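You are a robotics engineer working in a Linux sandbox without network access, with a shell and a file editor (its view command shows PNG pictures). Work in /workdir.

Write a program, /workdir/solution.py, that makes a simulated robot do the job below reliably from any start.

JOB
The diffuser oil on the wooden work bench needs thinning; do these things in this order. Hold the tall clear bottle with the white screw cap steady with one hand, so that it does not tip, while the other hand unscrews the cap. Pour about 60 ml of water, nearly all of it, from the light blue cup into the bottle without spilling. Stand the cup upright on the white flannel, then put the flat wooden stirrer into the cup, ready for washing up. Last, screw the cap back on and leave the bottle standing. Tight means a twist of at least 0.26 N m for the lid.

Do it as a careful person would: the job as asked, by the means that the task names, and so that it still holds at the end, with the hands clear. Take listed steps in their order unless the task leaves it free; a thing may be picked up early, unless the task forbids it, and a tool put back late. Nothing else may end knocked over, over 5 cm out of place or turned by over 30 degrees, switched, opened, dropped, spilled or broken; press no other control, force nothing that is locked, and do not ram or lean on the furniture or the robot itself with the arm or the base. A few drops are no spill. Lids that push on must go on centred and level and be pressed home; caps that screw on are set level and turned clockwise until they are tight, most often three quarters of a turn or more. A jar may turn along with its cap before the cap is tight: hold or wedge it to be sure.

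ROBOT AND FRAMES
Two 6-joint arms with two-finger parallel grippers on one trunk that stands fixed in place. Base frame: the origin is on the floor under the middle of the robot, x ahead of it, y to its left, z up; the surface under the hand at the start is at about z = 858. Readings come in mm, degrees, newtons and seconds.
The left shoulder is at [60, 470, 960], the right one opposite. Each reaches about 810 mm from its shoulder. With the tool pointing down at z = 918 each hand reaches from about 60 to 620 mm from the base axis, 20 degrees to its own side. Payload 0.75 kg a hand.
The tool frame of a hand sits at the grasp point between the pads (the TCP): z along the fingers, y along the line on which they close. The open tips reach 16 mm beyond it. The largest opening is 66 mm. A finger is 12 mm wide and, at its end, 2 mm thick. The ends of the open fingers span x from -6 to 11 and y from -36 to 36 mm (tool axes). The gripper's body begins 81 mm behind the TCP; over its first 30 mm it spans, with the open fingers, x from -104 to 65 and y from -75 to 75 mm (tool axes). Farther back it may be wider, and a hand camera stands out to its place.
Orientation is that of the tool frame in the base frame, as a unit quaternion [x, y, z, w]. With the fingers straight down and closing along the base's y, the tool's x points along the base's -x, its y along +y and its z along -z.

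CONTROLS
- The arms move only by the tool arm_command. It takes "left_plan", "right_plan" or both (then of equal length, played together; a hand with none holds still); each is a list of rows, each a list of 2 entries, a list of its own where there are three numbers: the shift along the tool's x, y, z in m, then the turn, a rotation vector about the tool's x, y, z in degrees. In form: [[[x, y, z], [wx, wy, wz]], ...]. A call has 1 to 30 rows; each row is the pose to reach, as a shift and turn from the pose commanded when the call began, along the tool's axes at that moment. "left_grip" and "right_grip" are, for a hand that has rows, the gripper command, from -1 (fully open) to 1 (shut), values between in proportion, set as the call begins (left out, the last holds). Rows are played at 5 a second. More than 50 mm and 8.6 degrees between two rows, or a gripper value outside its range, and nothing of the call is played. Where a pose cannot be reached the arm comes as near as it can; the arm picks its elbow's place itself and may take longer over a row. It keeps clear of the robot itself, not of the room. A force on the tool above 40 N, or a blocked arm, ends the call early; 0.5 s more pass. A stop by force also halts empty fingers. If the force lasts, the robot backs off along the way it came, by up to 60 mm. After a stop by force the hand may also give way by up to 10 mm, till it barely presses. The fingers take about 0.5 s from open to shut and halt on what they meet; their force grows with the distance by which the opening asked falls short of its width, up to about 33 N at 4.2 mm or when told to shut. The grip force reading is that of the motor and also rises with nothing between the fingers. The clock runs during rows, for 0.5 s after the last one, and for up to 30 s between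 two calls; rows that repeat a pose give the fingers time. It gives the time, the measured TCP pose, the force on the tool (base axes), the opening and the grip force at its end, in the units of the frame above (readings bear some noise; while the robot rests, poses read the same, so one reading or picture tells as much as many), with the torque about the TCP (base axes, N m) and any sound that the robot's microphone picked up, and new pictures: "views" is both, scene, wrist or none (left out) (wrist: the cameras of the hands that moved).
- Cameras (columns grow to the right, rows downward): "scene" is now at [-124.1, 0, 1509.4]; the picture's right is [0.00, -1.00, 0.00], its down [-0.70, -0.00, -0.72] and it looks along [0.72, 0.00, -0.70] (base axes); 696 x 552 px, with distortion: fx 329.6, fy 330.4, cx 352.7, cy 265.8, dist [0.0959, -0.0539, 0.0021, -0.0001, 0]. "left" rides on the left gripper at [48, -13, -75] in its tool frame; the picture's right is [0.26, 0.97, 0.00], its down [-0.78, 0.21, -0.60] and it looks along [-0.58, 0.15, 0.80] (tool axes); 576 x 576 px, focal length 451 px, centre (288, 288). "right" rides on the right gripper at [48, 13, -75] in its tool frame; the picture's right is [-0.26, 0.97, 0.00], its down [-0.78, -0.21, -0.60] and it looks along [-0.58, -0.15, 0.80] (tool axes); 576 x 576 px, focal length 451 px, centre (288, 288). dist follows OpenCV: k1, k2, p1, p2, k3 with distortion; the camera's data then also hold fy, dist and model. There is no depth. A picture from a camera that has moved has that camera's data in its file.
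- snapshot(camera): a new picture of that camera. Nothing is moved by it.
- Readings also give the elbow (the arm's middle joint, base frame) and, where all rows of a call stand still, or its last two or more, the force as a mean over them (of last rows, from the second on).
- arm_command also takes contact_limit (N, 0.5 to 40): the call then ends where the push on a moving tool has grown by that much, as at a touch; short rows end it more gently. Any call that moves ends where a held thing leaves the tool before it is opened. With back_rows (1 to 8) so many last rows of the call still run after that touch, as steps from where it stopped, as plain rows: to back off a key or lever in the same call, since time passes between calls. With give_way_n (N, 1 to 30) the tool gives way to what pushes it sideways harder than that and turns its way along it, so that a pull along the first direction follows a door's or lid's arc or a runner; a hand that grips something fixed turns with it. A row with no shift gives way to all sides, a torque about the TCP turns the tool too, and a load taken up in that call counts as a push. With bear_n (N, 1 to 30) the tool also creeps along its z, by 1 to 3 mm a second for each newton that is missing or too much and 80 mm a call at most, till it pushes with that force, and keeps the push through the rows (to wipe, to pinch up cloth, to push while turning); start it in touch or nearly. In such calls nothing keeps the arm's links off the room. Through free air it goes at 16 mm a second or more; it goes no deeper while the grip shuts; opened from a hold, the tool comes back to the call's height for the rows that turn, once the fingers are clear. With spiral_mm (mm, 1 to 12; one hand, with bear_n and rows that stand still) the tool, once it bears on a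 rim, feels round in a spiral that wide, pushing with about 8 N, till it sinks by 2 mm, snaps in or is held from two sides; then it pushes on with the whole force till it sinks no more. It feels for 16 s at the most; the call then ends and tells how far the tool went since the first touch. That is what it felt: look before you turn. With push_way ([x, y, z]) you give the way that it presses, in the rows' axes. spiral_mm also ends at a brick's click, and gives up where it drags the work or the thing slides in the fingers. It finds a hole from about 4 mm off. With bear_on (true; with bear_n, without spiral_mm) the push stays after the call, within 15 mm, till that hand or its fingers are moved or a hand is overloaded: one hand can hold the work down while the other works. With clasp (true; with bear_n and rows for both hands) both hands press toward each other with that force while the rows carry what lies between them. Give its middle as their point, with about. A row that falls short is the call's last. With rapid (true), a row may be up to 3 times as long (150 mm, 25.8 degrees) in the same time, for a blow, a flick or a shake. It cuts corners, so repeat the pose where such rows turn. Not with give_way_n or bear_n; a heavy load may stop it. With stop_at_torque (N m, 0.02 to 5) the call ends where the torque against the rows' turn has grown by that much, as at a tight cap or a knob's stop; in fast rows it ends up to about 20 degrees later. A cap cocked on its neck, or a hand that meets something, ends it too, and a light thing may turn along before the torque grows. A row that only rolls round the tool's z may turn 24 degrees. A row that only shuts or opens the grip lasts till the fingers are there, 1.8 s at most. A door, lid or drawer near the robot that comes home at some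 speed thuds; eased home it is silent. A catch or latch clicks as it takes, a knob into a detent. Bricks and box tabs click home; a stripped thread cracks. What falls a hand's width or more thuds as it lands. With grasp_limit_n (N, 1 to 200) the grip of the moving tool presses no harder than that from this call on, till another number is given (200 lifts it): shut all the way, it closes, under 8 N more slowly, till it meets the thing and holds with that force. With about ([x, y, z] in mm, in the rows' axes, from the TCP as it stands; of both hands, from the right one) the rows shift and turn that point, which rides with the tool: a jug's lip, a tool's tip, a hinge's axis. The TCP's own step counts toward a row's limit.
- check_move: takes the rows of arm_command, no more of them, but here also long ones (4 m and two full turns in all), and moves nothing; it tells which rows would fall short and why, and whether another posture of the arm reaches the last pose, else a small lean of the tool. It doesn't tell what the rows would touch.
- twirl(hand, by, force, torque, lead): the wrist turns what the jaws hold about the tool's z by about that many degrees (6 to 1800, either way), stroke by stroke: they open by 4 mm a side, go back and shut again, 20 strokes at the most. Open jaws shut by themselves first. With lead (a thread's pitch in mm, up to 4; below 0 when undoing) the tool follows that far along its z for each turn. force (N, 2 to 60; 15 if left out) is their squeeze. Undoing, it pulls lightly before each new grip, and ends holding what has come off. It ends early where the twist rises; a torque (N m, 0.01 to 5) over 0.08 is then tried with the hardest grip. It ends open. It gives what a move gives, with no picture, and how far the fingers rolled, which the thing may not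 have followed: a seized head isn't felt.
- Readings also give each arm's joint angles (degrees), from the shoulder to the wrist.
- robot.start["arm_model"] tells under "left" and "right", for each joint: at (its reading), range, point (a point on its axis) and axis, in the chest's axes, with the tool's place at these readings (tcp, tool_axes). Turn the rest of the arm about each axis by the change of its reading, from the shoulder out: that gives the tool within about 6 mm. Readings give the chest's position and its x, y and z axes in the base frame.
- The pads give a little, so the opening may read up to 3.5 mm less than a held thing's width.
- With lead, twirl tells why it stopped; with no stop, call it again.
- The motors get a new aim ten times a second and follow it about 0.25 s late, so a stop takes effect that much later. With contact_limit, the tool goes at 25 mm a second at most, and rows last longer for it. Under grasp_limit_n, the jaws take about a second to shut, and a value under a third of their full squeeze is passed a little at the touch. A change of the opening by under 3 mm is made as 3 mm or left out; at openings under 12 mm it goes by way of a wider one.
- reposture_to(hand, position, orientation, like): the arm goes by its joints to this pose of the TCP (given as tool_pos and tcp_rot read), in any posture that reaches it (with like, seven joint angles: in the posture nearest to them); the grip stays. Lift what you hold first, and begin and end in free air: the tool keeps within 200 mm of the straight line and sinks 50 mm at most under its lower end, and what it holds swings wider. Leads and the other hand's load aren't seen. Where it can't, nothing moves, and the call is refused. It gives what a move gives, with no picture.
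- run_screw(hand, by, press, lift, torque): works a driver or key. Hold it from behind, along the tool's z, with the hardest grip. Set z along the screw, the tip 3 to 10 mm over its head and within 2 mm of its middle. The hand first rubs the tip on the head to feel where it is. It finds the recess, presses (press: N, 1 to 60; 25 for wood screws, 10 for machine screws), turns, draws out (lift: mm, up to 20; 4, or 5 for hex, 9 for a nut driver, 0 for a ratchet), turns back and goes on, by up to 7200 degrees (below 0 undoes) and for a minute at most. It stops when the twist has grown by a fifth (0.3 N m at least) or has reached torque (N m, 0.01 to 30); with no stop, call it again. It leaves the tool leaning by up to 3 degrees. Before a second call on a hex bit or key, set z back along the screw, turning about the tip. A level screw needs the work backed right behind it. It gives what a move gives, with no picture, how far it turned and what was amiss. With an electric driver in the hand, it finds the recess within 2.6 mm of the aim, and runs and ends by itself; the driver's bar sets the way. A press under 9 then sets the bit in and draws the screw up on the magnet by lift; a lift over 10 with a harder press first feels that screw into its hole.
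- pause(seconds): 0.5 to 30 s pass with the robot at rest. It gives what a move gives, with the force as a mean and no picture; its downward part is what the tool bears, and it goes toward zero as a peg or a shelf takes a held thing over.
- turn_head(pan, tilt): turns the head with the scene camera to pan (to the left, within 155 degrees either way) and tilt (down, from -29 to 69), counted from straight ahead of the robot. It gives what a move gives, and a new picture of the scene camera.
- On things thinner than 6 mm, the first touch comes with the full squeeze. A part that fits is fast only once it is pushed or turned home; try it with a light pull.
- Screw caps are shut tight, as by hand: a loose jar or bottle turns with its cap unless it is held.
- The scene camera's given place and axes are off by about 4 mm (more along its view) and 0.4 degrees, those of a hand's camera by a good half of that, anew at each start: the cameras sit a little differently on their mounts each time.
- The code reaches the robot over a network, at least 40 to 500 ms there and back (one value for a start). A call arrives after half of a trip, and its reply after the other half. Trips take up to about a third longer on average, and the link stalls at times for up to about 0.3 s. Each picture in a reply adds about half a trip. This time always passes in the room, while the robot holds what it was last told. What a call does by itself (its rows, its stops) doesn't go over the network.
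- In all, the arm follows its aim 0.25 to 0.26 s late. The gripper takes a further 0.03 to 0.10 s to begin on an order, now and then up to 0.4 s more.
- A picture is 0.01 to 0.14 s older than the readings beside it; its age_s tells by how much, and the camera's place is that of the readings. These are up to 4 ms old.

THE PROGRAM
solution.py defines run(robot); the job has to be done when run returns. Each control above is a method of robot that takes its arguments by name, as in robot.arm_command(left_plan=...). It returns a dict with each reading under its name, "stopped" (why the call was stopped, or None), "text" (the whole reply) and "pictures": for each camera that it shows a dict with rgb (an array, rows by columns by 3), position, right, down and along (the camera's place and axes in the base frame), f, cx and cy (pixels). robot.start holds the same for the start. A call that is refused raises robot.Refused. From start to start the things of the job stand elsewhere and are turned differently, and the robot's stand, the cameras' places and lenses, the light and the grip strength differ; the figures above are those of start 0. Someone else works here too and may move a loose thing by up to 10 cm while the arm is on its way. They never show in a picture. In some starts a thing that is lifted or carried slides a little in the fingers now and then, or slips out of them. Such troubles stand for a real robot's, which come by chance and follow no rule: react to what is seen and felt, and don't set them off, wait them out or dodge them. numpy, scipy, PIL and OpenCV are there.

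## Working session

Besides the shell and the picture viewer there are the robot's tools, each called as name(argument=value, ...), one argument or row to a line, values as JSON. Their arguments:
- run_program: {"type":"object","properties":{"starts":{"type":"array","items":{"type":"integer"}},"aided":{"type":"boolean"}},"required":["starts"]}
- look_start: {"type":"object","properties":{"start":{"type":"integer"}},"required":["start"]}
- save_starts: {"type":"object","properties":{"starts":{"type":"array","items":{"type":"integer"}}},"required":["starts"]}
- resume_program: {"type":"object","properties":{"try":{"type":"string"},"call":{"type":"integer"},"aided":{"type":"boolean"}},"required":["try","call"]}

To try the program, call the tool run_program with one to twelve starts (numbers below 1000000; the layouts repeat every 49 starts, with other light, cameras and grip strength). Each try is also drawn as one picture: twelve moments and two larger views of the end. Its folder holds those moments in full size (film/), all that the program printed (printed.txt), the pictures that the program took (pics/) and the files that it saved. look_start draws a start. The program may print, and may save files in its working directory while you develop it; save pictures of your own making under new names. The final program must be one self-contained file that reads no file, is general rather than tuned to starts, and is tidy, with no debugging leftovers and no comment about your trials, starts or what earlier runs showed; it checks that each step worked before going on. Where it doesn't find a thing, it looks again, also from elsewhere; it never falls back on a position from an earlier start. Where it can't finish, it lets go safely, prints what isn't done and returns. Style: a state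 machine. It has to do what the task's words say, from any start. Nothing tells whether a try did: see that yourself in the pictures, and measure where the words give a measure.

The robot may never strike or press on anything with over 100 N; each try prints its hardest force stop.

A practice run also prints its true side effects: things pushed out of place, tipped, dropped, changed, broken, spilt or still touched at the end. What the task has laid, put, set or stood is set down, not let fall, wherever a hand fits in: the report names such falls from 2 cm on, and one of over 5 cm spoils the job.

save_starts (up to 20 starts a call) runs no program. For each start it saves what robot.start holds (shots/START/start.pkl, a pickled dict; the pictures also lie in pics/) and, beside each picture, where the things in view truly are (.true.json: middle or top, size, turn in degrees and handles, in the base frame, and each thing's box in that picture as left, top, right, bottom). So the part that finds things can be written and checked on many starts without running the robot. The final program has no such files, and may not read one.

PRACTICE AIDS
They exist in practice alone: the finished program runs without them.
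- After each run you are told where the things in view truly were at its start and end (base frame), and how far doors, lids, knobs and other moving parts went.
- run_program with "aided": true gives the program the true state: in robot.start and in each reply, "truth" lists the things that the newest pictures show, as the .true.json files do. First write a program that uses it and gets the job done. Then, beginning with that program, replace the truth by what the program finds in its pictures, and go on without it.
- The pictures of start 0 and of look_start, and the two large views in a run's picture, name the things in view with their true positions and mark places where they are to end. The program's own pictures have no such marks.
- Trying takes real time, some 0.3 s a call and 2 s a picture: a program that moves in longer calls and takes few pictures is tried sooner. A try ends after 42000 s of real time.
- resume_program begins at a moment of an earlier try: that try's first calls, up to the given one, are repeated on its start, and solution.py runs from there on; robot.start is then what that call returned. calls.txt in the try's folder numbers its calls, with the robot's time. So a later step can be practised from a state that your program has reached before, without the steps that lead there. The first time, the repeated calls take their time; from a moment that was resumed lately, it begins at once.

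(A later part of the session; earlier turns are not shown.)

```bash
cd /workdir/dev; cat c_see.py d_move.py
```

```text
# ---------------------------------------------------------------- seeing

WOOD = np.array([176.0, 138.0, 95.0])
CELL = 2.5
EDGE = np.array([1, 2, 3, 2, 0, -2, -3, -2, -1]) / 8
RIDGE = np.array([1, 2, 3, 4, 5, 4, 3, 2, 1]) / 25


def sample(image, pixels):
    """Values of an image at a table of pixels; NaN outside it."""
    return cv2.remap(image.astype(np.float32), pixels.astype(np.float32), None, cv2.INTER_LINEAR,
                     borderValue=[np.nan] * 4)


def level_grid(low, high, z, step=CELL):
    axes = np.arange(low[0], high[0], step), np.arange(low[1], high[1], step), z
    return np.stack(np.meshgrid(*axes, indexing="ij"), -1)[:, :, 0]


def mosaic(views, shade, grid):
    """The mean shade that the views show at the points of a grid; 0 where none shows them."""
    values = np.array([sample(shade(view), view.project(grid)) for view in views])
    return np.nansum(values, 0) / (np.isfinite(values).sum(0) + 0.06 * len(views))


def balance(views, bench):
    """Gives each camera the colour gains under which the bench has the colour of wood."""
    patch = level_grid((370, -450), (560, 550), bench, 5)
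    for carrier in {view.carrier for view in views}:
        colours = np.concatenate([sample(v.rgb, v.project(patch)) for v in views if v.carrier is carrier])
        colours = colours[colours.max(2) > 50]
        tint = np.median(colours / np.maximum(colours[:, 1:2], 1), 0)
        carrier.gains = (WOOD / (tint * np.median(colours[:, 1]))).astype(np.float32)


def wooden(view):
    _, red, blue = view.tints
    return ramp(np.abs(red - 0.26), 0.16, 0.11) * ramp(np.abs(blue + 0.41), 0.22, 0.16)


def pale_wood(view):
    level, red, blue = view.tints
    woody = ramp(np.abs(red - 0.2), 0.22, 0.16) * ramp(np.abs(blue + 0.34), 0.3, 0.22)
    return woody * (np.log(level / WOOD[2]) + blue)


def light_blue(view):
    _, red, blue = view.tints
    return ramp(blue - red, -0.2, 0.25) * ramp(blue, -0.2, -0.02)


def dark_blue(view):
    _, red, blue = view.tints
    bluer = cv2.morphologyEx(cv2.GaussianBlur(np.nan_to_num(blue - red / 2), (0, 0), 0.8), cv2.MORPH_TOPHAT, disc(40))
    return np.maximum(ramp(blue + red / 2, 0.02, 0.45), ramp(bluer, 0.04, 0.8))


def white(view):
    level, red, blue = view.tints
    return ramp(np.hypot(red, blue), 0.45, 0.05) * ramp(level, -20, 110)


def matt_grey(view):
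    level, red, blue = view.tints
    grain = cv2.blur(np.nan_to_num(np.abs(cv2.Laplacian(np.log(level + 20), -1, ksize=3))), (5, 5))
    return ramp(np.hypot(red, blue), 0.6, 0.1) * ramp(grain, 0.9, 0.3)


def colours(view):
    """Unlike the shades above this has three channels, and any change of them counts as an edge."""
    level, red, blue = view.tints
    return np.dstack([0.3 * np.log(level), red, blue])


def outline(view, points):
    """Samples on the outline of a convex body: weights on its points, and outward normals in the picture."""
    pixels = view.project(points)
    hull = cv2.convexHull(pixels.astype(np.float32), returnPoints=False).ravel()
    after = np.roll(hull, -1)
    edges = pixels[after] - pixels[hull]
    lengths = np.linalg.norm(edges, axis=1) + 1e-9
    ends = np.cumsum(lengths)
    marks = np.linspace(0, ends[-1], int(np.clip(ends[-1] / 4, 20, 300)), endpoint=False)
    edge = np.searchsorted(ends, marks)
    weights = np.zeros((len(marks), len(points)))
    weights[np.arange(len(marks)), hull[edge]] = (ends[edge] - marks) / lengths[edge]
    weights[np.arange(len(marks)), after[edge]] += 1 - weights.sum(1)
    return weights, edges[edge, ::-1] * [1, -1] / lengths[edge, None]


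def fit_outline(parts, views, guess, spread, reaches=(9, 6, 4, 2.5, 1.5, 1.5)):
    """Moves a thing from a guessed pose until its parts' outlines lie on the edges of their shades in all views.

    The spread is the guess's doubt along and about its axes; the reaches are how far the edge is sought, in mm.
    Returns the pose and the share of the visible outline that fits.
    """
    sights = [(view, part, shade(view), kernel) for view in views for part, shade, kernel in parts
              if view.sees(apply(guess, part)).mean() > 0.2]
    values, share = np.zeros(6), 0.0
    prior = 1 / (np.array(spread) + 1e-3)
    for reach in reaches:
        slopes, misses, fitting, visible = [np.diag(prior)], [-values * prior], 0.0, 0
        poses = [nudged(guess, values + 0.01 * e) for e in np.eye(7)[:, 1:]]
        for view, part, image, kernel in sights:
            points = apply(poses[0], part)
            weights, normals = outline(view, points)
            pixels = view.project(np.array([apply(pose, weights @ part) for pose in poses]))
            span = max(1.5, reach * view.focal[0] / np.linalg.norm(points.mean(0) - view.origin))
            steps = np.arange(-int(2 * span) - 4, int(2 * span) + 5) / 2
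            profiles = sample(image, pixels[0, :, None] + steps[:, None] * normals[:, None])
            signs = ndimage.correlate1d(profiles, kernel, axis=1)[:, 4:-4]
            if signs.ndim == 3:
                signs = 0.3 * np.tanh(np.linalg.norm(signs, axis=2) / 0.3)
            steps, seen = steps[4:-4], np.isfinite(signs[:, signs.shape[1] // 2])
            signs = np.nan_to_num(signs)
            best = (signs * (1 - 0.4 * (steps / span) ** 2)).argmax(1)
            miss, strength = steps[best], ramp(signs[np.arange(len(best)), best], 0.03, 0.15) * seen
            fitting += np.sum(strength * (np.abs(miss) < max(1.1, (0.7 if image.ndim == 2 else 0.3) * span)))
            visible += seen.sum()
            trust = np.sqrt(strength / (1 + (2.5 * miss / span) ** 2)) / 2
            slopes.append((np.sum((pixels[1:] - pixels[0]) * normals, 2) * trust).T / 0.01)
            misses.append(miss * trust)
        values = values + np.linalg.lstsq(np.concatenate(slopes), np.concatenate(misses), rcond=None)[0]
        share = fitting / max(visible, 25)
    return nudged(guess, values), share


def fit_held(thing, views, guess, spread):
    """The same for a thing in the shadow of the fingers, where its shade tells its edge only roughly."""
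    edges = [(shape, colours, EDGE) for shape in thing.shapes]
    starts = [guess] + [fit_outline(thing.held_parts, views, guess, spread, reaches)[0]
                        for reaches in ((4, 3, 2, 1.5), (12, 9, 6, 4, 2.5, 1.5))]
    fits = [fit_outline(edges, views, start, np.minimum(spread, 2), (2, 1.5, 1, 1.5)) for start in starts]
    return max(fits, key=lambda fit: fit[1] - 0.006 * sum(gap_between(fit[0], guess)))


def disc(diameter):
    return cv2.getStructuringElement(cv2.MORPH_ELLIPSE, (int(diameter / CELL) | 1,) * 2)


def search(thing, views, grid):
    """How well a thing's marks stand out from the wood, for each of its yaws at each point of a level grid."""
    maps = [mosaic(views, shade, grid + UP * z) for _, shade, z in thing.marks]
    maps = [ramp(cv2.morphologyEx(image, cv2.MORPH_TOPHAT, disc(thing.width)), 0, thing.contrast) for image in maps]
    wood = mosaic(views, wooden, grid)
    scores = np.zeros((len(thing.yaws), *wood.shape), np.float32)
    for score, yaw in zip(scores, np.radians(thing.yaws)):
        for image, (shapes, _, _) in zip(maps, thing.marks):
            inside = np.zeros((111, 111), np.uint8)
            for shape in shapes:
                corners = np.round((shape @ rot_z(yaw).T)[:, 1::-1] / CELL + 55).astype(np.int32)
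                cv2.fillConvexPoly(inside, cv2.convexHull(corners), 1)
            border = cv2.dilate(inside, disc(28)) - inside
            score += (cv2.filter2D(image, -1, inside / inside.sum())
                      + cv2.filter2D(0.3 * wood - image, -1, border / border.sum())) / len(maps)
    return scores


def locate(thing, views, grid, allowed, height_doubt):
    """The pose of a thing that stands on the allowed part of a level grid, and how sure that is (0 to about 1).

    Its last known pose is preferred a little to the three places that stand out most.
    """
    scores, guesses, found = search(thing, views, grid).clip(0) * allowed, [], []
    if thing.pose is not None:
        guesses.append((thing.pose, 1.4 * scores[:, np.linalg.norm(grid - thing.place, axis=2) < 12].max(initial=0)))
    for _ in range(3):
        k, i, j = np.unravel_index(scores.argmax(), scores.shape)
        for yaw in thing.yaw_tries:
            pose, _ = fit_outline(thing.parts, views, turned(frame(grid[i, j]), thing.yaws[k] + yaw),
                                  thing.spread(10, 0), np.minimum([20, 14], thing.width / 6))
            guesses.append((pose, scores[k, i, j]))
        scores[:, np.linalg.norm(grid - grid[i, j], axis=2) < 25] = 0
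    for guess, score in guesses:
        pose, share = fit_outline(thing.parts, views, guess, thing.spread(8, height_doubt),
                                  np.minimum([9, 6, 4, 2.5, 1.5, 1.5], thing.width / 6))
        found.append((pose, share * score ** 0.5))
    pose, sureness = max(found, key=lambda fit: fit[1])
    likes = [turned(pose, yaw) for yaw in range(0, 360, thing.symmetry)]
    return min(likes, key=lambda like: gap_between(like, guesses[0][0])[1]), sureness


# ---------------------------------------------------------------- the things of the job

def ring(radius, z, count=40, squareness=2.0):
    a = np.linspace(0, 2 * np.pi, count, endpoint=False)
    ways = np.c_[np.cos(a), np.sin(a)]
    return np.c_[radius * ways / np.linalg.norm(ways, squareness, axis=1)[:, None], np.full(count, float(z))]


def box(xs, ys, zs):
    return np.array(list(itertools.product(xs, ys, zs)), float)


def balls(*groups):
    """Spheres (x, y, z, radius) from pairs of centres and a radius."""
    return np.concatenate([np.insert(np.reshape(centres, (-1, 3)) * 1.0, 3, radius, 1) for centres, radius in groups])


def moved(pose, spheres):
    return np.c_[apply(pose, spheres[:, :3]), spheres[:, 3]]


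class Thing:
    """A loose thing. Its frame lies in the middle of its foot, z up; `pose` is None unless it lies by itself.

    It is searched for at all `yaws` by its `marks`, level cuts (shapes, shade, height) that are narrower than `width`.
    Its pose is fitted by its convex `parts` (points, shade, kernel). `body` holds the spheres that it fills.
    It is taken in one of its `grips` (cost, tool pose), turned by one of its `spins`: the fingers come in from
    `stand_off`, opened to `span`, and shut on its `girth`.
    """

    yaws = yaw_tries = spins = [0]
    contrast, symmetry, mass, spills, flat = 0.7, 360, 0.0, False, False
    pose, done = None, False

    @property
    def place(self):
        return self.pose[:3, 3]

    @property
    def spheres(self):
        return moved(self.pose, self.body)

    @property
    def held_parts(self):
        return self.parts

    @property
    def shapes(self):
        return [points for points, _, kernel in self.parts if kernel is EDGE]

    def fit_near(self, view):
        return fit_outline(self.parts, [view], self.pose, self.spread(4, 1))

    def spread(self, across, up):
        return [across, across, up, 0, 0, 1.5 * across * (len(self.yaws) > 1)]


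class Cap(Thing):
    name, width, spins = "cap", 70, range(0, 360, 15)
    stand_off, span, girth = 55, 56, 36
    GRIP_HEIGHT = 23.0
    SHAPE = np.r_[ring(19.1, 0), ring(18.3, 28.5), ring(17, 30)]
    parts, held_parts = [(SHAPE, white, EDGE)], [(SHAPE, matt_grey, EDGE)]
    marks = [([SHAPE], white, 5), ([SHAPE], white, 28)]
    body = balls((np.r_[ring(11, 8, 6), ring(11, 22, 6)], 8))
    grips = [(cost, frame(UP * z, tool_axes(0, pitch)))
             for z, (cost, pitch) in itertools.product([GRIP_HEIGHT], ((0, 45), (0.5, 58), (1, 33)))]


class Bottle(Thing):
    name, width, symmetry, yaws, yaw_tries, spins = "bottle", 130, 90, (0, 45), (0, 30, 60), range(0, 360, 10)
    stand_off, span, girth, mass, spills = 70, 66, 36, 0.25, True
    CAP_SEAT, MOUTH, LEAD = 186.5, 213.0, 4.0
    LABEL = np.r_[ring(38.7, 22, 60, 3.3), ring(38.7, 106.5, 60, 3.3)]
    BAND = (ring(38, 108.5, 60, 3.3), dark_blue, RIDGE)
    COLLAR = np.r_[ring(19, 181), ring(19, 185)]
    body = balls((box([0], [0], [46, 75, 105]), 46), ([0, 0, 140], 30), ([0, 0, 175], 20), ([0, 0, 199], 22))
    grips = [(0, backed(frame(UP * 169, tool_axes(0, 4, 180)), 4))]
    shut = True

    @property
    def parts(self):
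        top = Cap.SHAPE + UP * self.CAP_SEAT if self.shut else self.COLLAR
        return [(self.LABEL, white, EDGE), self.BAND, (top, white, EDGE)]

    @property
    def marks(self):
        return [([self.LABEL], white, 50)] + [([Cap.SHAPE], white, self.CAP_SEAT + 20)] * self.shut


class Cup(Thing):
    """Its glossy wall looks blue only a little inside its true outline."""

    name, width, spins = "cup", 130, range(0, 360, 15)
    stand_off, span, girth, mass, spills = 75, 66, 57.5, 0.08, True
    RIM, HEIGHT, FLOOR = 33.1, 85.0, 8.5
    shapes = [np.r_[ring(27.3, 0), ring(28.5, 2), ring(RIM, HEIGHT - 1), ring(RIM - 0.7, HEIGHT)]]
    parts = [(np.r_[ring(27.3, 0), ring(32.7, HEIGHT + 0.5)], light_blue, EDGE)]
    marks = [([ring(28 + z / 17, 0)], light_blue, z) for z in (5, 45, 82)]
    body = balls((np.concatenate([ring(20 + z / 17, z, 10) for z in (8, 31, 55, 78)]), 8))
    grips = [(cost, frame(UP * 35, tool_axes(0, pitch))) for cost, pitch in ((0, 32), (1.5, 44))]

    def fit_near(self, view):
        return fit_held(self, [view], self.pose, self.spread(4, 1))


class Stirrer(Thing):
    """The paddle is at its +x end."""

    name, width, yaws, contrast = "stirrer", 32, range(0, 360, 3), 0.25
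    stand_off, span, girth, flat = 55, 40, 10.5, True
    TIP = (90, 0, 3)
    SHAPES = [box([-90, 50], [-6, 6], [0, 6]), box([50, 90], [-10, 10], [0, 6])]
    parts = [(shape, pale_wood, EDGE) for shape in SHAPES]
    marks = [(SHAPES, pale_wood, 5)]
    body = balls((box(range(-84, 50, 12), [0], [6]), 6), (box([58, 70, 84], [-4, 4], [6]), 6))
    grips = [(cost, frame((x, 0, z), tool_axes(heading, pitch))) for cost, x, z, heading, pitch in (
        (0, -48, 19.5, 0, 50), (0, -48, 19.5, 0, 65), (0.5, -48, 18, 0, 80),
        (3, -48, 17.5, 0, 105), (3, -48, 17.5, 180, 85), (4, -30, 19.5, 180, 60))]


class Flannel(Thing):
    name, width, symmetry, yaws = "flannel", 200, 90, range(0, 90, 6)
    THICK = 4.0
    SHAPE = box([-79, 79], [-79, 79], [3])
    parts = [(SHAPE, white, EDGE)]
    marks = [([SHAPE], white, 4)]
    body = balls((box([-55, 0, 55], [-55, 0, 55], [-26]), 30))


# ---------------------------------------------------------------- driving the robot

MAX_OPENING = 66.0
SURVEY = {
    "left": [[-6, -61, 132, 81, 72, 67], [-8, 11, 61, 78, 108, 46], [7, 18, 49, 60, 104, 55],
             [82, 5, 60, -20, 118, 87], [80, -2, 88, -63, 91, -41], [63, 13, 70, -74, 101, -120],
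             [50, 20, 51, -52, 78, -153], [81, -24, 112, -68, 35, -162], [-26, -40, 106, 18, 84, -119]],
    "right": [[-5, 9, 55, 18, 112, -85], [0, 7, 76, 91, 80, 74], [-32, -55, 131, 84, 72, 116],
              [5, -60, 129, 52, 62, 68], [30, 20, 49, 38, 90, 34], [73, -9, 96, -44, 48, 163],
              [63, -15, 102, -74, 38, -83], [56, 22, 49, -50, 85, -131], [79, -16, 85, -32, 116, 13]],
}


class Driver:
    """Plays joint paths as rows, makes up for the soft joints and keeps the readings."""

    def __init__(self, robot):
        self.robot = robot
        self.arms = {name: Arm(name, robot.start) for name in HANDS}
        for arm, other in itertools.permutations(self.arms.values()):
            arm.other = other
        self.head = Head()
        self.reply = robot.start

    def call(self, control, **arguments):
        try:
            self.reply = getattr(self.robot, control)(**arguments)
        except self.robot.Refused as refusal:
            raise Trouble(f"{control} was refused: {refusal}") from None
        for arm in self.arms.values():
            if arm.name + "_joint angles" in self.reply:
                arm.note(self.reply)
        return self.reply

    def view(self, arm):
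        return View(self.robot.snapshot(camera=arm.name)["pictures"][arm.name], arm)

    def scene(self, pan=0.0, tilt=48.0):
        return View(self.call("turn_head", pan=float(pan), tilt=float(tilt))["pictures"]["scene"], self.head)

    def send(self, aims, **options):
        """Plays lists of motor aims, all of one length, for one or both arms."""
        poses = {arm: [arm.chain(q)[0] for q in [arm.aim, *rows]] for arm, rows in aims.items()}
        sizes = np.max([[gap_between(a, b) for a, b in zip(p, p[1:])] for p in poses.values()], 0)
        parts = (sizes / [45, 7.5]).max(1).astype(int) + 1
        times = np.concatenate([k + np.arange(1, n + 1) / n for k, n in enumerate(parts)])
        aims = {arm: resample([arm.aim, *rows], np.arange(len(rows) + 1), times) for arm, rows in aims.items()}
        for batch in np.array_split(np.arange(len(times)), -(-len(times) // 30)):
            plans = {}
            for arm, rows in aims.items():
                undo = np.linalg.inv(arm.chain(arm.aim)[0])
                steps = [undo @ arm.chain(q)[0] for q in rows[batch]]
                plans[arm.name + "_plan"] = [
                    [(s[:3, 3] / 1000).tolist(), Rot.from_matrix(s[:3, :3]).as_rotvec(degrees=True).tolist()]
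                    for s in steps]
            reply = self.call("arm_command", **plans, **options)
            for arm, rows in aims.items():
                arm.aim = rows[batch[-1]]
                if reply["stopped"]:
                    self.rejoin(arm)
            if reply["stopped"]:
                break
        return reply

    def rejoin(self, arm):
        """Takes up an arm's state after the robot has moved or stopped it by itself."""
        arm.goal = arm.joints
        arm.aim = arm.read - arm.trail(arm.goal, 0)
        arm.way, arm.trim = np.zeros(6), np.zeros(6)

    def anchor(self, arm):
        """In free air: commands the present aim outright, so that later rows start from a known pose."""
        pose = arm.chain(arm.aim)[0]
        self.call("reposture_to", hand=arm.name, position=pose[:3, 3].tolist(),
                  orientation=Rot.from_matrix(pose[:3, :3]).as_quat().tolist(),
                  like=np.insert(np.degrees(arm.aim), 2, 0).tolist())
        arm.trim = np.zeros(6)

    def play(self, paths, speed=150.0, spin=36.0, **options):
        """Moves along joint paths, easing in and out; speed is in mm and spin in degrees a second."""
        paths = {arm: np.array([arm.goal, *path]) for arm, path in paths.items()}
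        clocks = {}
        for arm, path in paths.items():
            poses = [arm.chain(q)[0] for q in path]
            sizes = np.array([gap_between(a, b) for a, b in zip(poses, poses[1:])]) / [speed, spin]
            swing = np.degrees(np.abs(np.diff(path, axis=0)).max(1)) / (1.6 * spin)
            clocks[arm] = np.r_[0, np.cumsum(np.maximum(sizes.max(1), swing) + 1e-6)]
        count = int(5 * max(clock[-1] for clock in clocks.values())) + 3
        pace = np.minimum(np.minimum(np.arange(count) + 1, count - np.arange(count)), 3)
        aims = {}
        for arm, path in paths.items():
            aims[arm] = []
            for q in resample(path, clocks[arm] / clocks[arm][-1], np.cumsum(pace) / pace.sum()):
                step = q - arm.goal
                arm.way = np.clip(arm.way + step / np.radians(0.08), -1, 1)
                arm.trim = arm.trim * np.exp(-np.abs(step).max() / 0.5)
                arm.goal = q
                aims[arm].append(q - arm.zero - arm.trail(q, arm.way) + arm.trim)
        return self.send(aims, **options)

    def move(self, arm, path, **options):
        if path is None:
            raise Cramped(f"the {arm.name} arm cannot reach where it has to go")
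        reply = self.play({arm: path}, **options)
        if reply["stopped"]:
            raise Trouble(f"the {arm.name} arm was stopped: {reply['stopped']}")

    def line(self, arm, *poses, **options):
        self.move(arm, arm.follow(poses, arm.goal), **options)

    def settle(self, arm, within=2.5, tries=3):
        """Trims the motors' aim until the tool rests on its goal."""
        for _ in range(tries):
            distance, angle = gap_between(arm.pose, arm.forward(arm.goal))
            short = np.clip(arm.goal - arm.joints, -0.03, 0.03)
            short[np.abs(short) < np.radians([0.1, 0.12, 0.25, 0.35, 0.3, 0.4])] = 0
            if (distance < within and angle < 1.2) or not short.any():
                break
            arm.trim = arm.trim + np.where(short * arm.way < 0, 0.2, 0.8) * short
            arm.way = np.where(short == 0, arm.way, np.sign(short))
            self.send({arm: [arm.goal - arm.zero - arm.trail(arm.goal, arm.way) + arm.trim] * 2})

    def touch_down(self, arm, pose):
        """Sinks a little past a pose in which the tool or its load meets the bench, then takes the push off."""
        self.line(arm, raised(pose, -4), speed=15.0)
        self.line(arm, raised(pose, max(arm.pose[2, 3] - pose[2, 3] - 0.5, -4)), speed=15.0)

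    def leave(self, arm, pose):
        """Goes out to a pose in free air."""
        self.line(arm, pose, speed=55.0)
        arm.entry = None

    def grip(self, arm, opening):
        """Sets the fingers' opening; 0 shuts them. Returns the opening reached."""
        order = {arm.name + "_grip": float(np.clip(1 - 2 * opening / MAX_OPENING, -1, 1))}
        if opening == 0 or abs(arm.opening - opening) > 1.5:
            self.send({arm: [arm.aim] * 4}, **order)
        return arm.opening

    def survey(self):
        """Pictures of the bench from many postures of both arms, and from the head."""
        views = [self.scene(pan) for pan in (15, -15)]
        for arm in self.arms.values():
            self.anchor(arm)
        for k in range(len(SURVEY["left"])):
            paths = {arm: np.linspace(arm.goal, np.radians(SURVEY[name][k]), 20) for name, arm in self.arms.items()}
            if self.play(paths, speed=220.0)["stopped"]:
                raise Trouble("an arm was stopped while looking round")
            pictures = self.send({arm: [arm.aim] for arm in paths}, views="wrist")["pictures"]
            views += [View(pictures[arm.name], arm) for arm in paths]
        self.play({arm: np.linspace(arm.goal, READY, 20) for arm in self.arms.values()}, speed=220.0)
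        return views


def resample(path, clock, times):
    return np.array([np.interp(times, clock, column) for column in np.transpose(path)]).T
```

```bash
cd /workdir/dev; cat e_plan.py f_hand.py
```

```text
# ---------------------------------------------------------------- keeping clear

FINGER_BALLS = balls((box([-3, 6], [2.5], [12.5]), 3.5), (box([-4.5, 6], [5], [0]), 6), (box([-7, 9], [9], [-16]), 9),
                     (box([-11, 14], [13], [-33]), 13), (box([-11, 14], [16], [-52]), 16), ([0, 16, -76], 24))
HAND_BALLS = balls((box([-14, 8], [-58, -29, 0, 29, 58], [-102]), 24), ([44, 0, -92], 21), ([-50, 0, -115], 30),
                   ([-80, 0, -107], 32), ([0, 0, -135], 40), ([15, 0, -170], 45))
NO_BALLS = np.zeros((0, 4))
LEVERS = np.array([700, 700, 500, 220, 240, 120])
CLEAR = 25.0

Plan = collections.namedtuple("Plan", "cost arm stances hold path")


def cheapest(plans):
    return min(filter(None, plans), key=lambda plan: plan.cost, default=None)


def spacing(a, b):
    """The least gap between two sets of spheres."""
    return (cdist(a[:, :3], b[:, :3]) - a[:, 3:] - b[:, 3]).min(initial=np.inf)


def tip_balls(opening, thing=None, hold=None):
    """The spheres of both fingers and of what they hold, in the tool frame."""
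    finger = FINGER_BALLS + [0, opening / 2, 0, 0]
    return np.r_[finger, finger * [1, -1, 1, 1], moved(np.linalg.inv(hold), thing.body) if thing else NO_BALLS]


def link_balls(arm, q):
    """The tool's pose, and the spheres from the arm's foot to its wrist; the seventh is the elbow."""
    pose, _, points = arm.chain(q)
    links = np.c_[resample(points[1:4], [0, 5, 12], [0, *range(13)]) + arm.error[6:9], [95] + [42] * 13]
    links[0, 2] -= 50
    return frame(arm.error[6:9]) @ pose, links


def strain(arm, poses):
    """How near to its joints' limits an arm comes at the worst of some poses; infinite if there is no play left."""
    worst = 0.0
    for pose in poses:
        q = arm.posture(pose)
        margins = 0 if q is None else np.degrees(np.minimum(q - JOINT_LOW, JOINT_HIGH - q))
        if np.min(margins) < 4:
            return np.inf
        worst = max(worst, ramp(margins, np.array([15, 17, 22, 22, 24, 22]), 0) ** 2 @ [3, 4, 6, 4, 5, 4])
    return worst


class Bench:
    """The bench top: where it is bare, and how far any point is from the clutter on it.

    The spheres are the places where things of the job have been seen, which do not count as clutter.
    """

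    STEP, TALL = 8.0, 280.0

    def __init__(self, views, z, spheres):
        self.z = z
        self.grid = level_grid((100, -800), (900, 800), z, self.STEP)
        self.sides = spheres[:, 1].min(initial=-530) - 70, spheres[:, 1].max(initial=480) + 120
        apart = np.linalg.norm(self.grid[:, :, None, :2] - spheres[:, :2], axis=3) - spheres[:, 3]
        woods = {view: view.without(wooden(view), spheres) for view in views}
        levels = np.arange(0, self.TALL + 160, self.STEP)
        air = np.array([mosaic(views, woods.get, self.grid + UP * level) for level in levels[:13]]) > 0.35
        air[0] |= (apart < 20).any(2)
        specks, _ = ndimage.label(~air[0], np.ones((3, 3)))
        air[0] |= np.bincount(specks.ravel())[specks] < 5
        labels, _ = ndimage.label(ndimage.binary_opening(air[0], iterations=3))
        top = labels == 1 + np.bincount(labels.ravel())[1:].argmax()
        columns = np.flatnonzero(top.any(0) & (np.abs(self.grid[0, :, 1]) < 450))
        edge = np.polyval(np.polyfit(columns, top.argmax(0)[columns], 1), np.arange(top.shape[1]))
        self.depth = depth = (np.arange(len(top))[:, None] - edge) * self.STEP
        heights = np.where(air.any(0), air.argmax(0) * self.STEP, self.TALL) * (depth > 150)
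        self.bare = (ndimage.distance_transform_edt(air[0] & (depth > 0)) - 1) * self.STEP
        filled = ndimage.grey_dilation(heights, 3)[..., None] > levels
        filled |= np.maximum.accumulate(heights == self.TALL)[..., None] & (levels < self.TALL)
        overhung = (depth > 275) & (apart[..., spheres[:, 2] > z + 150] > 210).all(2)
        filled |= overhung[..., None] & (levels > 160) & (levels <= self.TALL)
        self.distances = ndimage.distance_transform_edt(~filled) * self.STEP

    def look_up(self, table, points):
        cells = (points - self.grid[0, 0]) / self.STEP
        return ndimage.map_coordinates(table, cells.T[:table.ndim], order=1, mode="nearest")

    def side_room(self, y):
        return np.minimum(y - self.sides[0], self.sides[1] - y)

    def clearance(self, spheres):
        """The least gap between spheres and the clutter, or the sides of the space that the robot knows."""
        gaps = np.minimum(self.look_up(self.distances, spheres[:, :3]), self.side_room(spheres[:, 1]) + CLEAR)
        return (gaps - spheres[:, 3]).min()


class Space:
    """The free space of one arm, with the other in any of the postures `beside`.

    Where `near` is given, the tips (fingers and load) may come close to these things, to the bench and to the
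    other arm's tips.
    """

    def __init__(self, arm, bench, things, tips, near, beside):
        self.arm, self.bench, self.tips, self.exempt = arm, bench, tips, 0 if near is None else len(tips)
        lying = [thing for thing in things if thing.pose is not None]
        self.far = np.concatenate([NO_BALLS] + [t.spheres for t in lying if t not in (near or ())])
        self.near = np.concatenate([NO_BALLS] + [t.spheres for t in lying if t in (near or ())])
        for pose, links in (link_balls(arm.other, q) for q in beside):
            self.far = np.r_[self.far, links, moved(pose, HAND_BALLS)]
            self.near = np.r_[self.near, moved(pose, tip_balls(MAX_OPENING, arm.other.thing, arm.other.hold))]

    def room(self, q):
        pose, links = link_balls(self.arm, q)
        hand = moved(pose, np.r_[self.tips, HAND_BALLS])
        whole = np.r_[hand, links[5:]]
        wary = whole[self.exempt:]
        return min(self.bench.clearance(whole), spacing(whole, self.far), spacing(wary, self.near),
                   (wary[:, 2] - wary[:, 3]).min() - self.bench.z, spacing(hand[:-2], links) + CLEAR,
                   self.bench.side_room(links[6, 1]) - 85)

    def plans(self, scripts, toward=None):
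        """Plans, the cheapest first, for those scripts (cost, stances of a thing, hold on it) that can be played.

        Those that begin near the posture `toward` are preferred.
        """
        queue = []
        for k, (cost, stances, hold) in enumerate(scripts):
            cost += strain(self.arm, (s @ hold for s in stances))
            if cost < np.inf:
                way = 0 if toward is None else np.linalg.norm((self.arm.posture(stances[0] @ hold) - toward) * LEVERS)
                queue.append((cost + way / 300, k, stances, hold, None))
        heapq.heapify(queue)
        while queue:
            cost, k, stances, hold, path = heapq.heappop(queue)
            if path:
                yield Plan(cost, self.arm, stances, hold, path)
                continue
            path = self.arm.follow([s @ hold for s in stances[1:]], self.arm.posture(stances[0] @ hold))
            room = min(map(self.room, path[:-1:2] + path[-1:])) if path else 0
            if room > 6:
                heapq.heappush(queue, (cost + 4 * ramp(room, 28, 6) ** 2, k, stances, hold, path))

    def route(self, start, goal, upright=None):
        """A clear joint path between two postures, or None. `upright` is a tool axis that has to keep pointing up."""
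        ends = np.array([start, goal])
        slack = np.array([self.room(q) - 2 for q in ends])

        def fits(q):
            if upright is not None and self.arm.chain(q)[0][2, :3] @ upright < np.cos(np.radians(24)):
                return False
            return self.room(q) >= min(CLEAR, *(slack + 0.1 * np.linalg.norm((ends - q) * LEVERS, axis=1)))

        def leg(i, j):
            return np.linspace(nodes[i], nodes[j], int(np.linalg.norm((nodes[i] - nodes[j]) * LEVERS) / 18) + 2)[1:]

        for count in (0, 40, 200):
            nodes = np.array([start, goal, *filter(fits, self.vias(ends, upright, count))])
            lengths, proven = cdist(nodes * LEVERS, nodes * LEVERS) + 60, set()
            for _ in range(1 + 6 * count):
                nexts = dijkstra(lengths, indices=1, return_predecessors=True)[1]
                if nexts[0] < 0:
                    break
                legs = [(0, nexts[0])]
                while legs[-1][1] != 1:
                    legs.append((legs[-1][1], nexts[legs[-1][1]]))
                for i, j in sorted(set(legs) - proven):
                    if not all(map(fits, [*leg(i, j)[3::6], *leg(i, j)])):
                        lengths[i, j] = lengths[j, i] = 0
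                        break
                    proven.add((i, j))
                else:
                    return np.concatenate([leg(i, j) for i, j in legs])
        return None

    def vias(self, ends, upright, count):
        """Postures by which a route might go: off both ends, and at random between them."""
        poses = [raised(backed(self.arm.forward(q), back), up)
                 for q in ends for back in (0, 70) for up in (15, 70, 150, 240)][:count]
        chance = np.random.default_rng(count)
        for u in chance.uniform(size=count):
            pose = self.arm.forward([1 - u, u] @ ends + chance.normal(size=6) * (0.2 + count / 1000))
            if upright is not None:
                pose[:3, :3] = righting(pose[:3, :3] @ upright) @ pose[:3, :3]
            poses.append(raised(pose, chance.uniform(0, 200)))
        postures = [self.arm.posture(pose) for pose in poses if pose[2, 3] < self.bench.z + 450]
        return [q for q in postures if q is not None]


# ---------------------------------------------------------------- finding, fetching and putting down

SURE, SHIFTED = 0.2, 18.0
BENCH_TOP = (170, -700), (730, 700)


def withdrawn(stance, hold, distance):
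    """The stance that goes with the tool backed off along its fingers."""
    return stance @ frame(-hold[:3, 2] * distance)


class Handler(Driver):
    """Looks for the things and moves them about. A `use` is a function from an arm and a hold to a plan or None."""

    def __init__(self, robot):
        super().__init__(robot)
        self.things = Cup(), Bottle(), Stirrer(), Flannel(), Cap()
        self.cup, self.bottle, self.stirrer, self.flannel, self.cap = self.things
        self.views, self.visited, self.bench = [], NO_BALLS, None
        self.chance, self.latest = np.random.default_rng(0), self.arms["left"]

    def carrier(self, thing):
        return next((arm for arm in self.arms.values() if arm.thing is thing), None)

    def space(self, arm, tips, near=None, beside=(READY,)):
        return Space(arm, self.bench, self.things, tips, near, beside)

    def present_space(self, arm, beside=()):
        return self.space(arm, tip_balls(arm.opening, arm.thing, arm.hold), beside=[arm.other.goal, *beside])

    def travel(self, arm, goal):
        """Goes to a posture through free air."""
        arm.entry = None
        if not np.allclose(arm.goal, goal, atol=1e-3):
            upright = arm.hold[2, :3] if arm.thing and arm.thing.spills else None
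            self.move(arm, self.present_space(arm).route(arm.goal, goal, upright), speed=150.0 if arm.thing else 220.0)
        arm.entry, self.latest = arm.forward(goal), arm

    def enter(self, plans):
        """Goes to where the first plan begins to which there is a way. Returns that plan, or None."""
        for plan in itertools.islice(plans, 5):
            with contextlib.suppress(Cramped):
                self.travel(plan.arm, plan.path[0])
                return plan
        return None

    def back_off(self, arm):
        """After a trouble: notes a lost load, opens an empty hand and goes out the way it came in."""
        if arm.thing and abs(arm.opening - arm.thing.girth) > 7:
            arm.thing.pose, arm.thing = frame([*arm.pose[:2, 3], self.bench.z]), None
        if not arm.thing:
            self.grip(arm, MAX_OPENING)
        if arm.entry is not None and arm.follow([arm.entry], arm.goal):
            self.leave(arm, arm.entry)

    def park(self):
        """Takes the arms out of the way, the one that came last first, and keeps upright what can spill."""
        for arm in (self.latest, self.latest.other):
            goal = READY
            if arm.thing and arm.thing.spills:
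                scripts = [(z / 100 - y / 50, [turned(frame((380, arm.side * y, self.bench.z + z)), spin)], arm.hold)
                           for y, z, spin in itertools.product((260, 430), (40, 140), range(0, 360, 20))]
                plan = next(self.present_space(arm).plans(scripts, arm.goal), None)
                goal = plan.path[0] if plan else arm.goal
            self.travel(arm, goal)

    # looking

    def look(self, arm, point, toward=None, apart=None, dip=36, beside=()):
        """A view of a point by an empty hand, from near the posture `toward` and another side than the view `apart`.

        The hand stays clear of the path `beside`, which the other arm has before it.
        """
        space, eye, scripts = self.present_space(arm, beside[::-4]), np.linalg.inv(arm.eye()), []
        screens = np.r_[space.far, space.near]
        screens = screens[np.linalg.norm(screens[:, :2] - point[:2], axis=1) > 45]
        for distance, heading, pitch in itertools.product((260, 340, 450, 600), range(-140, 141, 14), (24, 38, 52, 66)):
            way = tool_axes(heading, pitch)[:, 2]
            sight = balls((np.linspace(point - way * 50, point - way * distance, 20), 0))
            cost = distance / 70 + 8 * ramp(spacing(sight, screens), 35, 0) + ((pitch - dip) / 20) ** 2
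            if apart:
                cost += 8 * ramp(np.degrees(np.arccos(way @ apart.pose[:3, 2] * 0.9999)), 55, 0)
            scripts += [(cost, [frame(point - way * distance, tool_axes(heading, pitch, r))], eye) for r in (-90, 90)]
        self.enter(space.plans(scripts, arm.goal if toward is None else toward))
        return self.view(arm)

    def look_round(self):
        """Views of the whole bench by the head and by the empty hands, from other places each time."""
        views = []
        for arm in [arm for arm in self.arms.values() if not arm.thing]:
            for y in (420, 230, 40):
                point = np.array([430, arm.side * y, self.bench.z + 120]) + self.chance.uniform(-50, 50, 3)
                views.append(self.look(arm, point, dip=55))
            self.travel(arm, READY)
        return views + [self.scene(pan) for pan in (20, -20)]

    def map_bench(self, z):
        self.visited = np.concatenate([self.visited] + [t.spheres for t in self.things if t.pose is not None])
        self.bench = Bench(self.views, z, self.visited)

    def seek(self, thing, views, corners, z, height_doubt):
        """Locates a thing on the bench top, between two corners."""
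        grid = level_grid(*corners, z)
        depths = self.bench.look_up(self.bench.depth, grid).T
        return locate(thing, views, grid, (depths > 18) & (depths < 350), height_doubt)

    def find(self, things, views):
        """Locates things anywhere on the bench. Returns those that are found."""
        found = []
        for thing in things:
            pose, sureness = self.seek(thing, views, BENCH_TOP, self.bench.z, 4)
            if sureness > SURE:
                thing.pose = pose
                found.append(thing)
        return found

    def find_again(self):
        """Locates anew, anywhere on the bench, whatever lies there and is still needed."""
        self.find([thing for thing in self.things if thing.pose is not None and not thing.done], self.look_round())
        self.map_bench(self.bench.z)

    def confirm(self, thing, views):
        """Makes sure that a thing is about where it was, and refines its pose."""
        pose, sureness = self.seek(thing, views, (thing.place - 220, thing.place + 220), thing.place[2], 1.5)
        stayed = sureness > SURE and max(gap_between(pose, thing.pose)) < SHIFTED
        if stayed or sureness > 2 * SURE:
            thing.pose = pose
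        if not stayed:
            raise Trouble(f"the {thing.name} is not where it was expected")

    def check_hold(self, arm):
        """Measures, by the hand's own camera, how the thing sits in the fingers."""
        view = self.view(arm)
        if abs(arm.opening - arm.thing.girth) > 7:
            raise Trouble(f"the {arm.thing.name} has left the fingers")
        pose, share = fit_held(arm.thing, [view], arm.load_pose, [6, 0.2, 6, 0.3, 6, 0.3])
        if share > 0.5:
            arm.hold = np.linalg.inv(pose) @ arm.pose

    def sight_up(self, plan, target, height):
        """Views a held thing and its target together, from two sides, with the other hand, and corrects both.

        Returns the plan's stances, shifted along with the target.
        """
        arm, before = plan.arm, target.place
        views = [self.look(arm.other, before + UP * height, beside=plan.path)]
        views.append(self.look(arm.other, before + UP * height, apart=views[0], beside=plan.path))
        self.confirm(target, views + [self.scene()])
        target.pose, _ = fit_outline(target.parts, views, target.pose, [3, 3, 3, 0, 0, 3], (3, 2, 1.5))
        self.check_hold(arm)
        seen, share = fit_held(arm.thing, views, arm.load_pose, [3, 3, 4, 1, 2, 1])
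        if share < 0.3:
            raise Trouble(f"the {arm.thing.name} is not to be seen in the hand")
        arm.hold = np.linalg.inv(seen) @ arm.pose
        return frame(target.place - before) @ plan.stances

    def watch_hold(self, arm):
        """After sighting up: one more view by the other hand, to follow a thing that slides in the fingers."""
        seen, share = fit_held(arm.thing, [self.view(arm.other)], arm.load_pose, [3, 0.3, 3, 0.3, 3, 0.3])
        if share > 0.7 and max(gap_between(seen, arm.load_pose)) > 4:
            arm.hold = np.linalg.inv(seen) @ arm.pose

    # taking

    def graspings(self, arm, thing, grips, pose=None):
        """Plans to come in on a thing in one of some grips and to lift it."""
        stances = [turned(thing.pose if pose is None else pose, spin) for spin in thing.spins]
        scripts = [(cost, [withdrawn(s, hold, thing.stand_off), s, raised(s, 45)], hold)
                   for s in stances for cost, hold in grips]
        return self.space(arm, tip_balls(thing.span), [thing, self.flannel]).plans(scripts)

    def surround(self, thing, plan):
        """Brings open fingers round a thing, watching it on the way. Returns the tool's pose as it should be."""
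        if plan is None:
            raise Cramped(f"the {thing.name} is out of reach")
        arm, grip = plan.arm, np.linalg.inv(thing.pose) @ plan.stances[1] @ plan.hold
        self.grip(arm, MAX_OPENING)
        self.confirm(thing, [self.look(arm, thing.spheres[:, :3].mean(0), plan.path[0], dip=45), self.scene()])
        self.grip(arm, thing.span)
        self.travel(arm, plan.path[0])
        for distance in (28, 7 * thing.flat):
            pose, share = thing.fit_near(self.view(arm))
            if share < 0.35 or gap_between(pose, thing.pose)[0] > SHIFTED:
                raise Trouble(f"the {thing.name} is not in front of the fingers")
            thing.pose = pose
            self.line(arm, backed(pose @ grip, distance + 20), backed(pose @ grip, distance), speed=50.0)
            self.settle(arm, tries=2)
        if thing.flat:
            self.touch_down(arm, thing.pose @ grip)
        return thing.pose @ grip

    def shut(self, arm, thing):
        if abs(self.grip(arm, 0) - thing.girth) > 4:
            raise Trouble(f"the fingers have missed the {thing.name}")

    def pick(self, thing, grips):
        """Lifts a thing in one of the grips listed for each arm."""
        plan = cheapest(next(self.graspings(arm, thing, grips[arm]), None) for arm in grips)
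        wanted, arm = self.surround(thing, plan), plan.arm
        self.shut(arm, thing)
        arm.thing, arm.hold, thing.pose = thing, plan.hold @ np.linalg.inv(wanted) @ arm.pose, None
        arm.hold[1, 3] = 0
        self.leave(arm, raised(wanted, 45))
        self.check_hold(arm)
        return arm

    def fetch(self, thing, use):
        """Gets a thing into a hand that can use it, by way of the bench if need be. Returns the plan for the use."""
        self.empty_hands(but=thing)
        plans = {arm: [(cost, hold, use(arm, hold)) for cost, hold in thing.grips] for arm in self.arms.values()}
        apt = {arm: [(cost + plan.cost, hold) for cost, hold, plan in plans[arm] if plan] for arm in plans}
        if not any(apt.values()):
            raise Cramped(f"no hand can take the {thing.name} where it has to go")
        for _ in range(4):
            arm = self.carrier(thing)
            arm = arm or self.pick(thing, {a: apt[a] + [(12, hold) for _, hold in thing.grips] for a in apt})
            plan = use(arm, arm.hold)
            if plan:
                return plan
            self.put_aside(arm, lambda pose: cheapest(next(self.graspings(a, thing, apt[a], pose), None) for a in apt))
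        raise Cramped(f"the {thing.name} could not be handed over")

    # putting down

    def puttings(self, arm, thing, hold, places, near=(), toward=None):
        """Plans to set a thing down at one of some places (cost, pose) and to back off."""
        scripts = [(cost, [raised(s, 45), s, withdrawn(s, hold, thing.stand_off)], hold)
                   for cost, pose in places for s in (turned(pose, spin) for spin in range(0, 360, 15))]
        return self.space(arm, tip_balls(thing.span, thing, hold), near).plans(scripts, toward)

    def put(self, plan):
        """From above the planned place: sets the thing down and lets go."""
        arm, stance = plan.arm, plan.stances[1]
        self.check_hold(arm)
        self.line(arm, raised(stance, 25) @ arm.hold, raised(stance, 8) @ arm.hold, speed=50.0)
        self.touch_down(arm, stance @ arm.hold)
        self.let_go(arm, stance)

    def let_go(self, arm, stance):
        thing, arm.thing = arm.thing, None
        thing.pose = stance
        self.grip(arm, thing.span)
        self.leave(arm, backed(stance @ arm.hold, thing.stand_off))

    def put_aside(self, arm, taking, toward=(400, 0), shunned=()):
        """Sets the held thing down on the bare bench, where `taking` gives a good plan for what comes next."""
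        thing = arm.thing
        others = np.concatenate([t.spheres for t in self.things if t.pose is not None])
        spots = level_grid((260, -390), (600, 450), self.bench.z, 30).reshape(-1, 3)
        gaps = (cdist(spots[:, :2], others[:, :2]) - others[:, 3]).min(1)
        costs = (5 * ramp(gaps, 150, 40) + np.linalg.norm(spots[:, :2] - toward, axis=1) / 120
                 + sum(10 * ramp(np.linalg.norm(spots - place, axis=1), 130, 40) for place in shunned))
        free = (gaps > 45) & (self.bench.look_up(self.bench.bare, spots) > 50)
        options = []
        for k in sorted(np.flatnonzero(free), key=costs.__getitem__):
            plans = self.puttings(arm, thing, arm.hold, [(costs[k], frame(spots[k]))], toward=arm.goal)
            for plan in itertools.islice(plans, 12 if thing.flat else 1):
                if self.bench.look_up(self.bench.bare, apply(plan.stances[1], thing.body[:, :3])).min() > 8:
                    sequel = taking(plan.stances[1])
                    options += [plan._replace(cost=plan.cost + sequel.cost)] if sequel else []
            if len(options) > 15:
                break
        plan = self.enter(sorted(options, key=lambda plan: plan.cost))
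        if plan is None:
            raise Cramped(f"there is no place to put the {thing.name} down")
        self.put(plan)
        self.park()

    def empty_hands(self, but=None):
        """Each hand lays what it carries down on its own side, where it can take it again."""
        for arm in self.arms.values():
            thing = arm.thing
            if thing not in (None, but):
                self.put_aside(arm, lambda pose: next(self.graspings(arm, thing, thing.grips, pose), None),
                               (420, 330 * arm.side))
```

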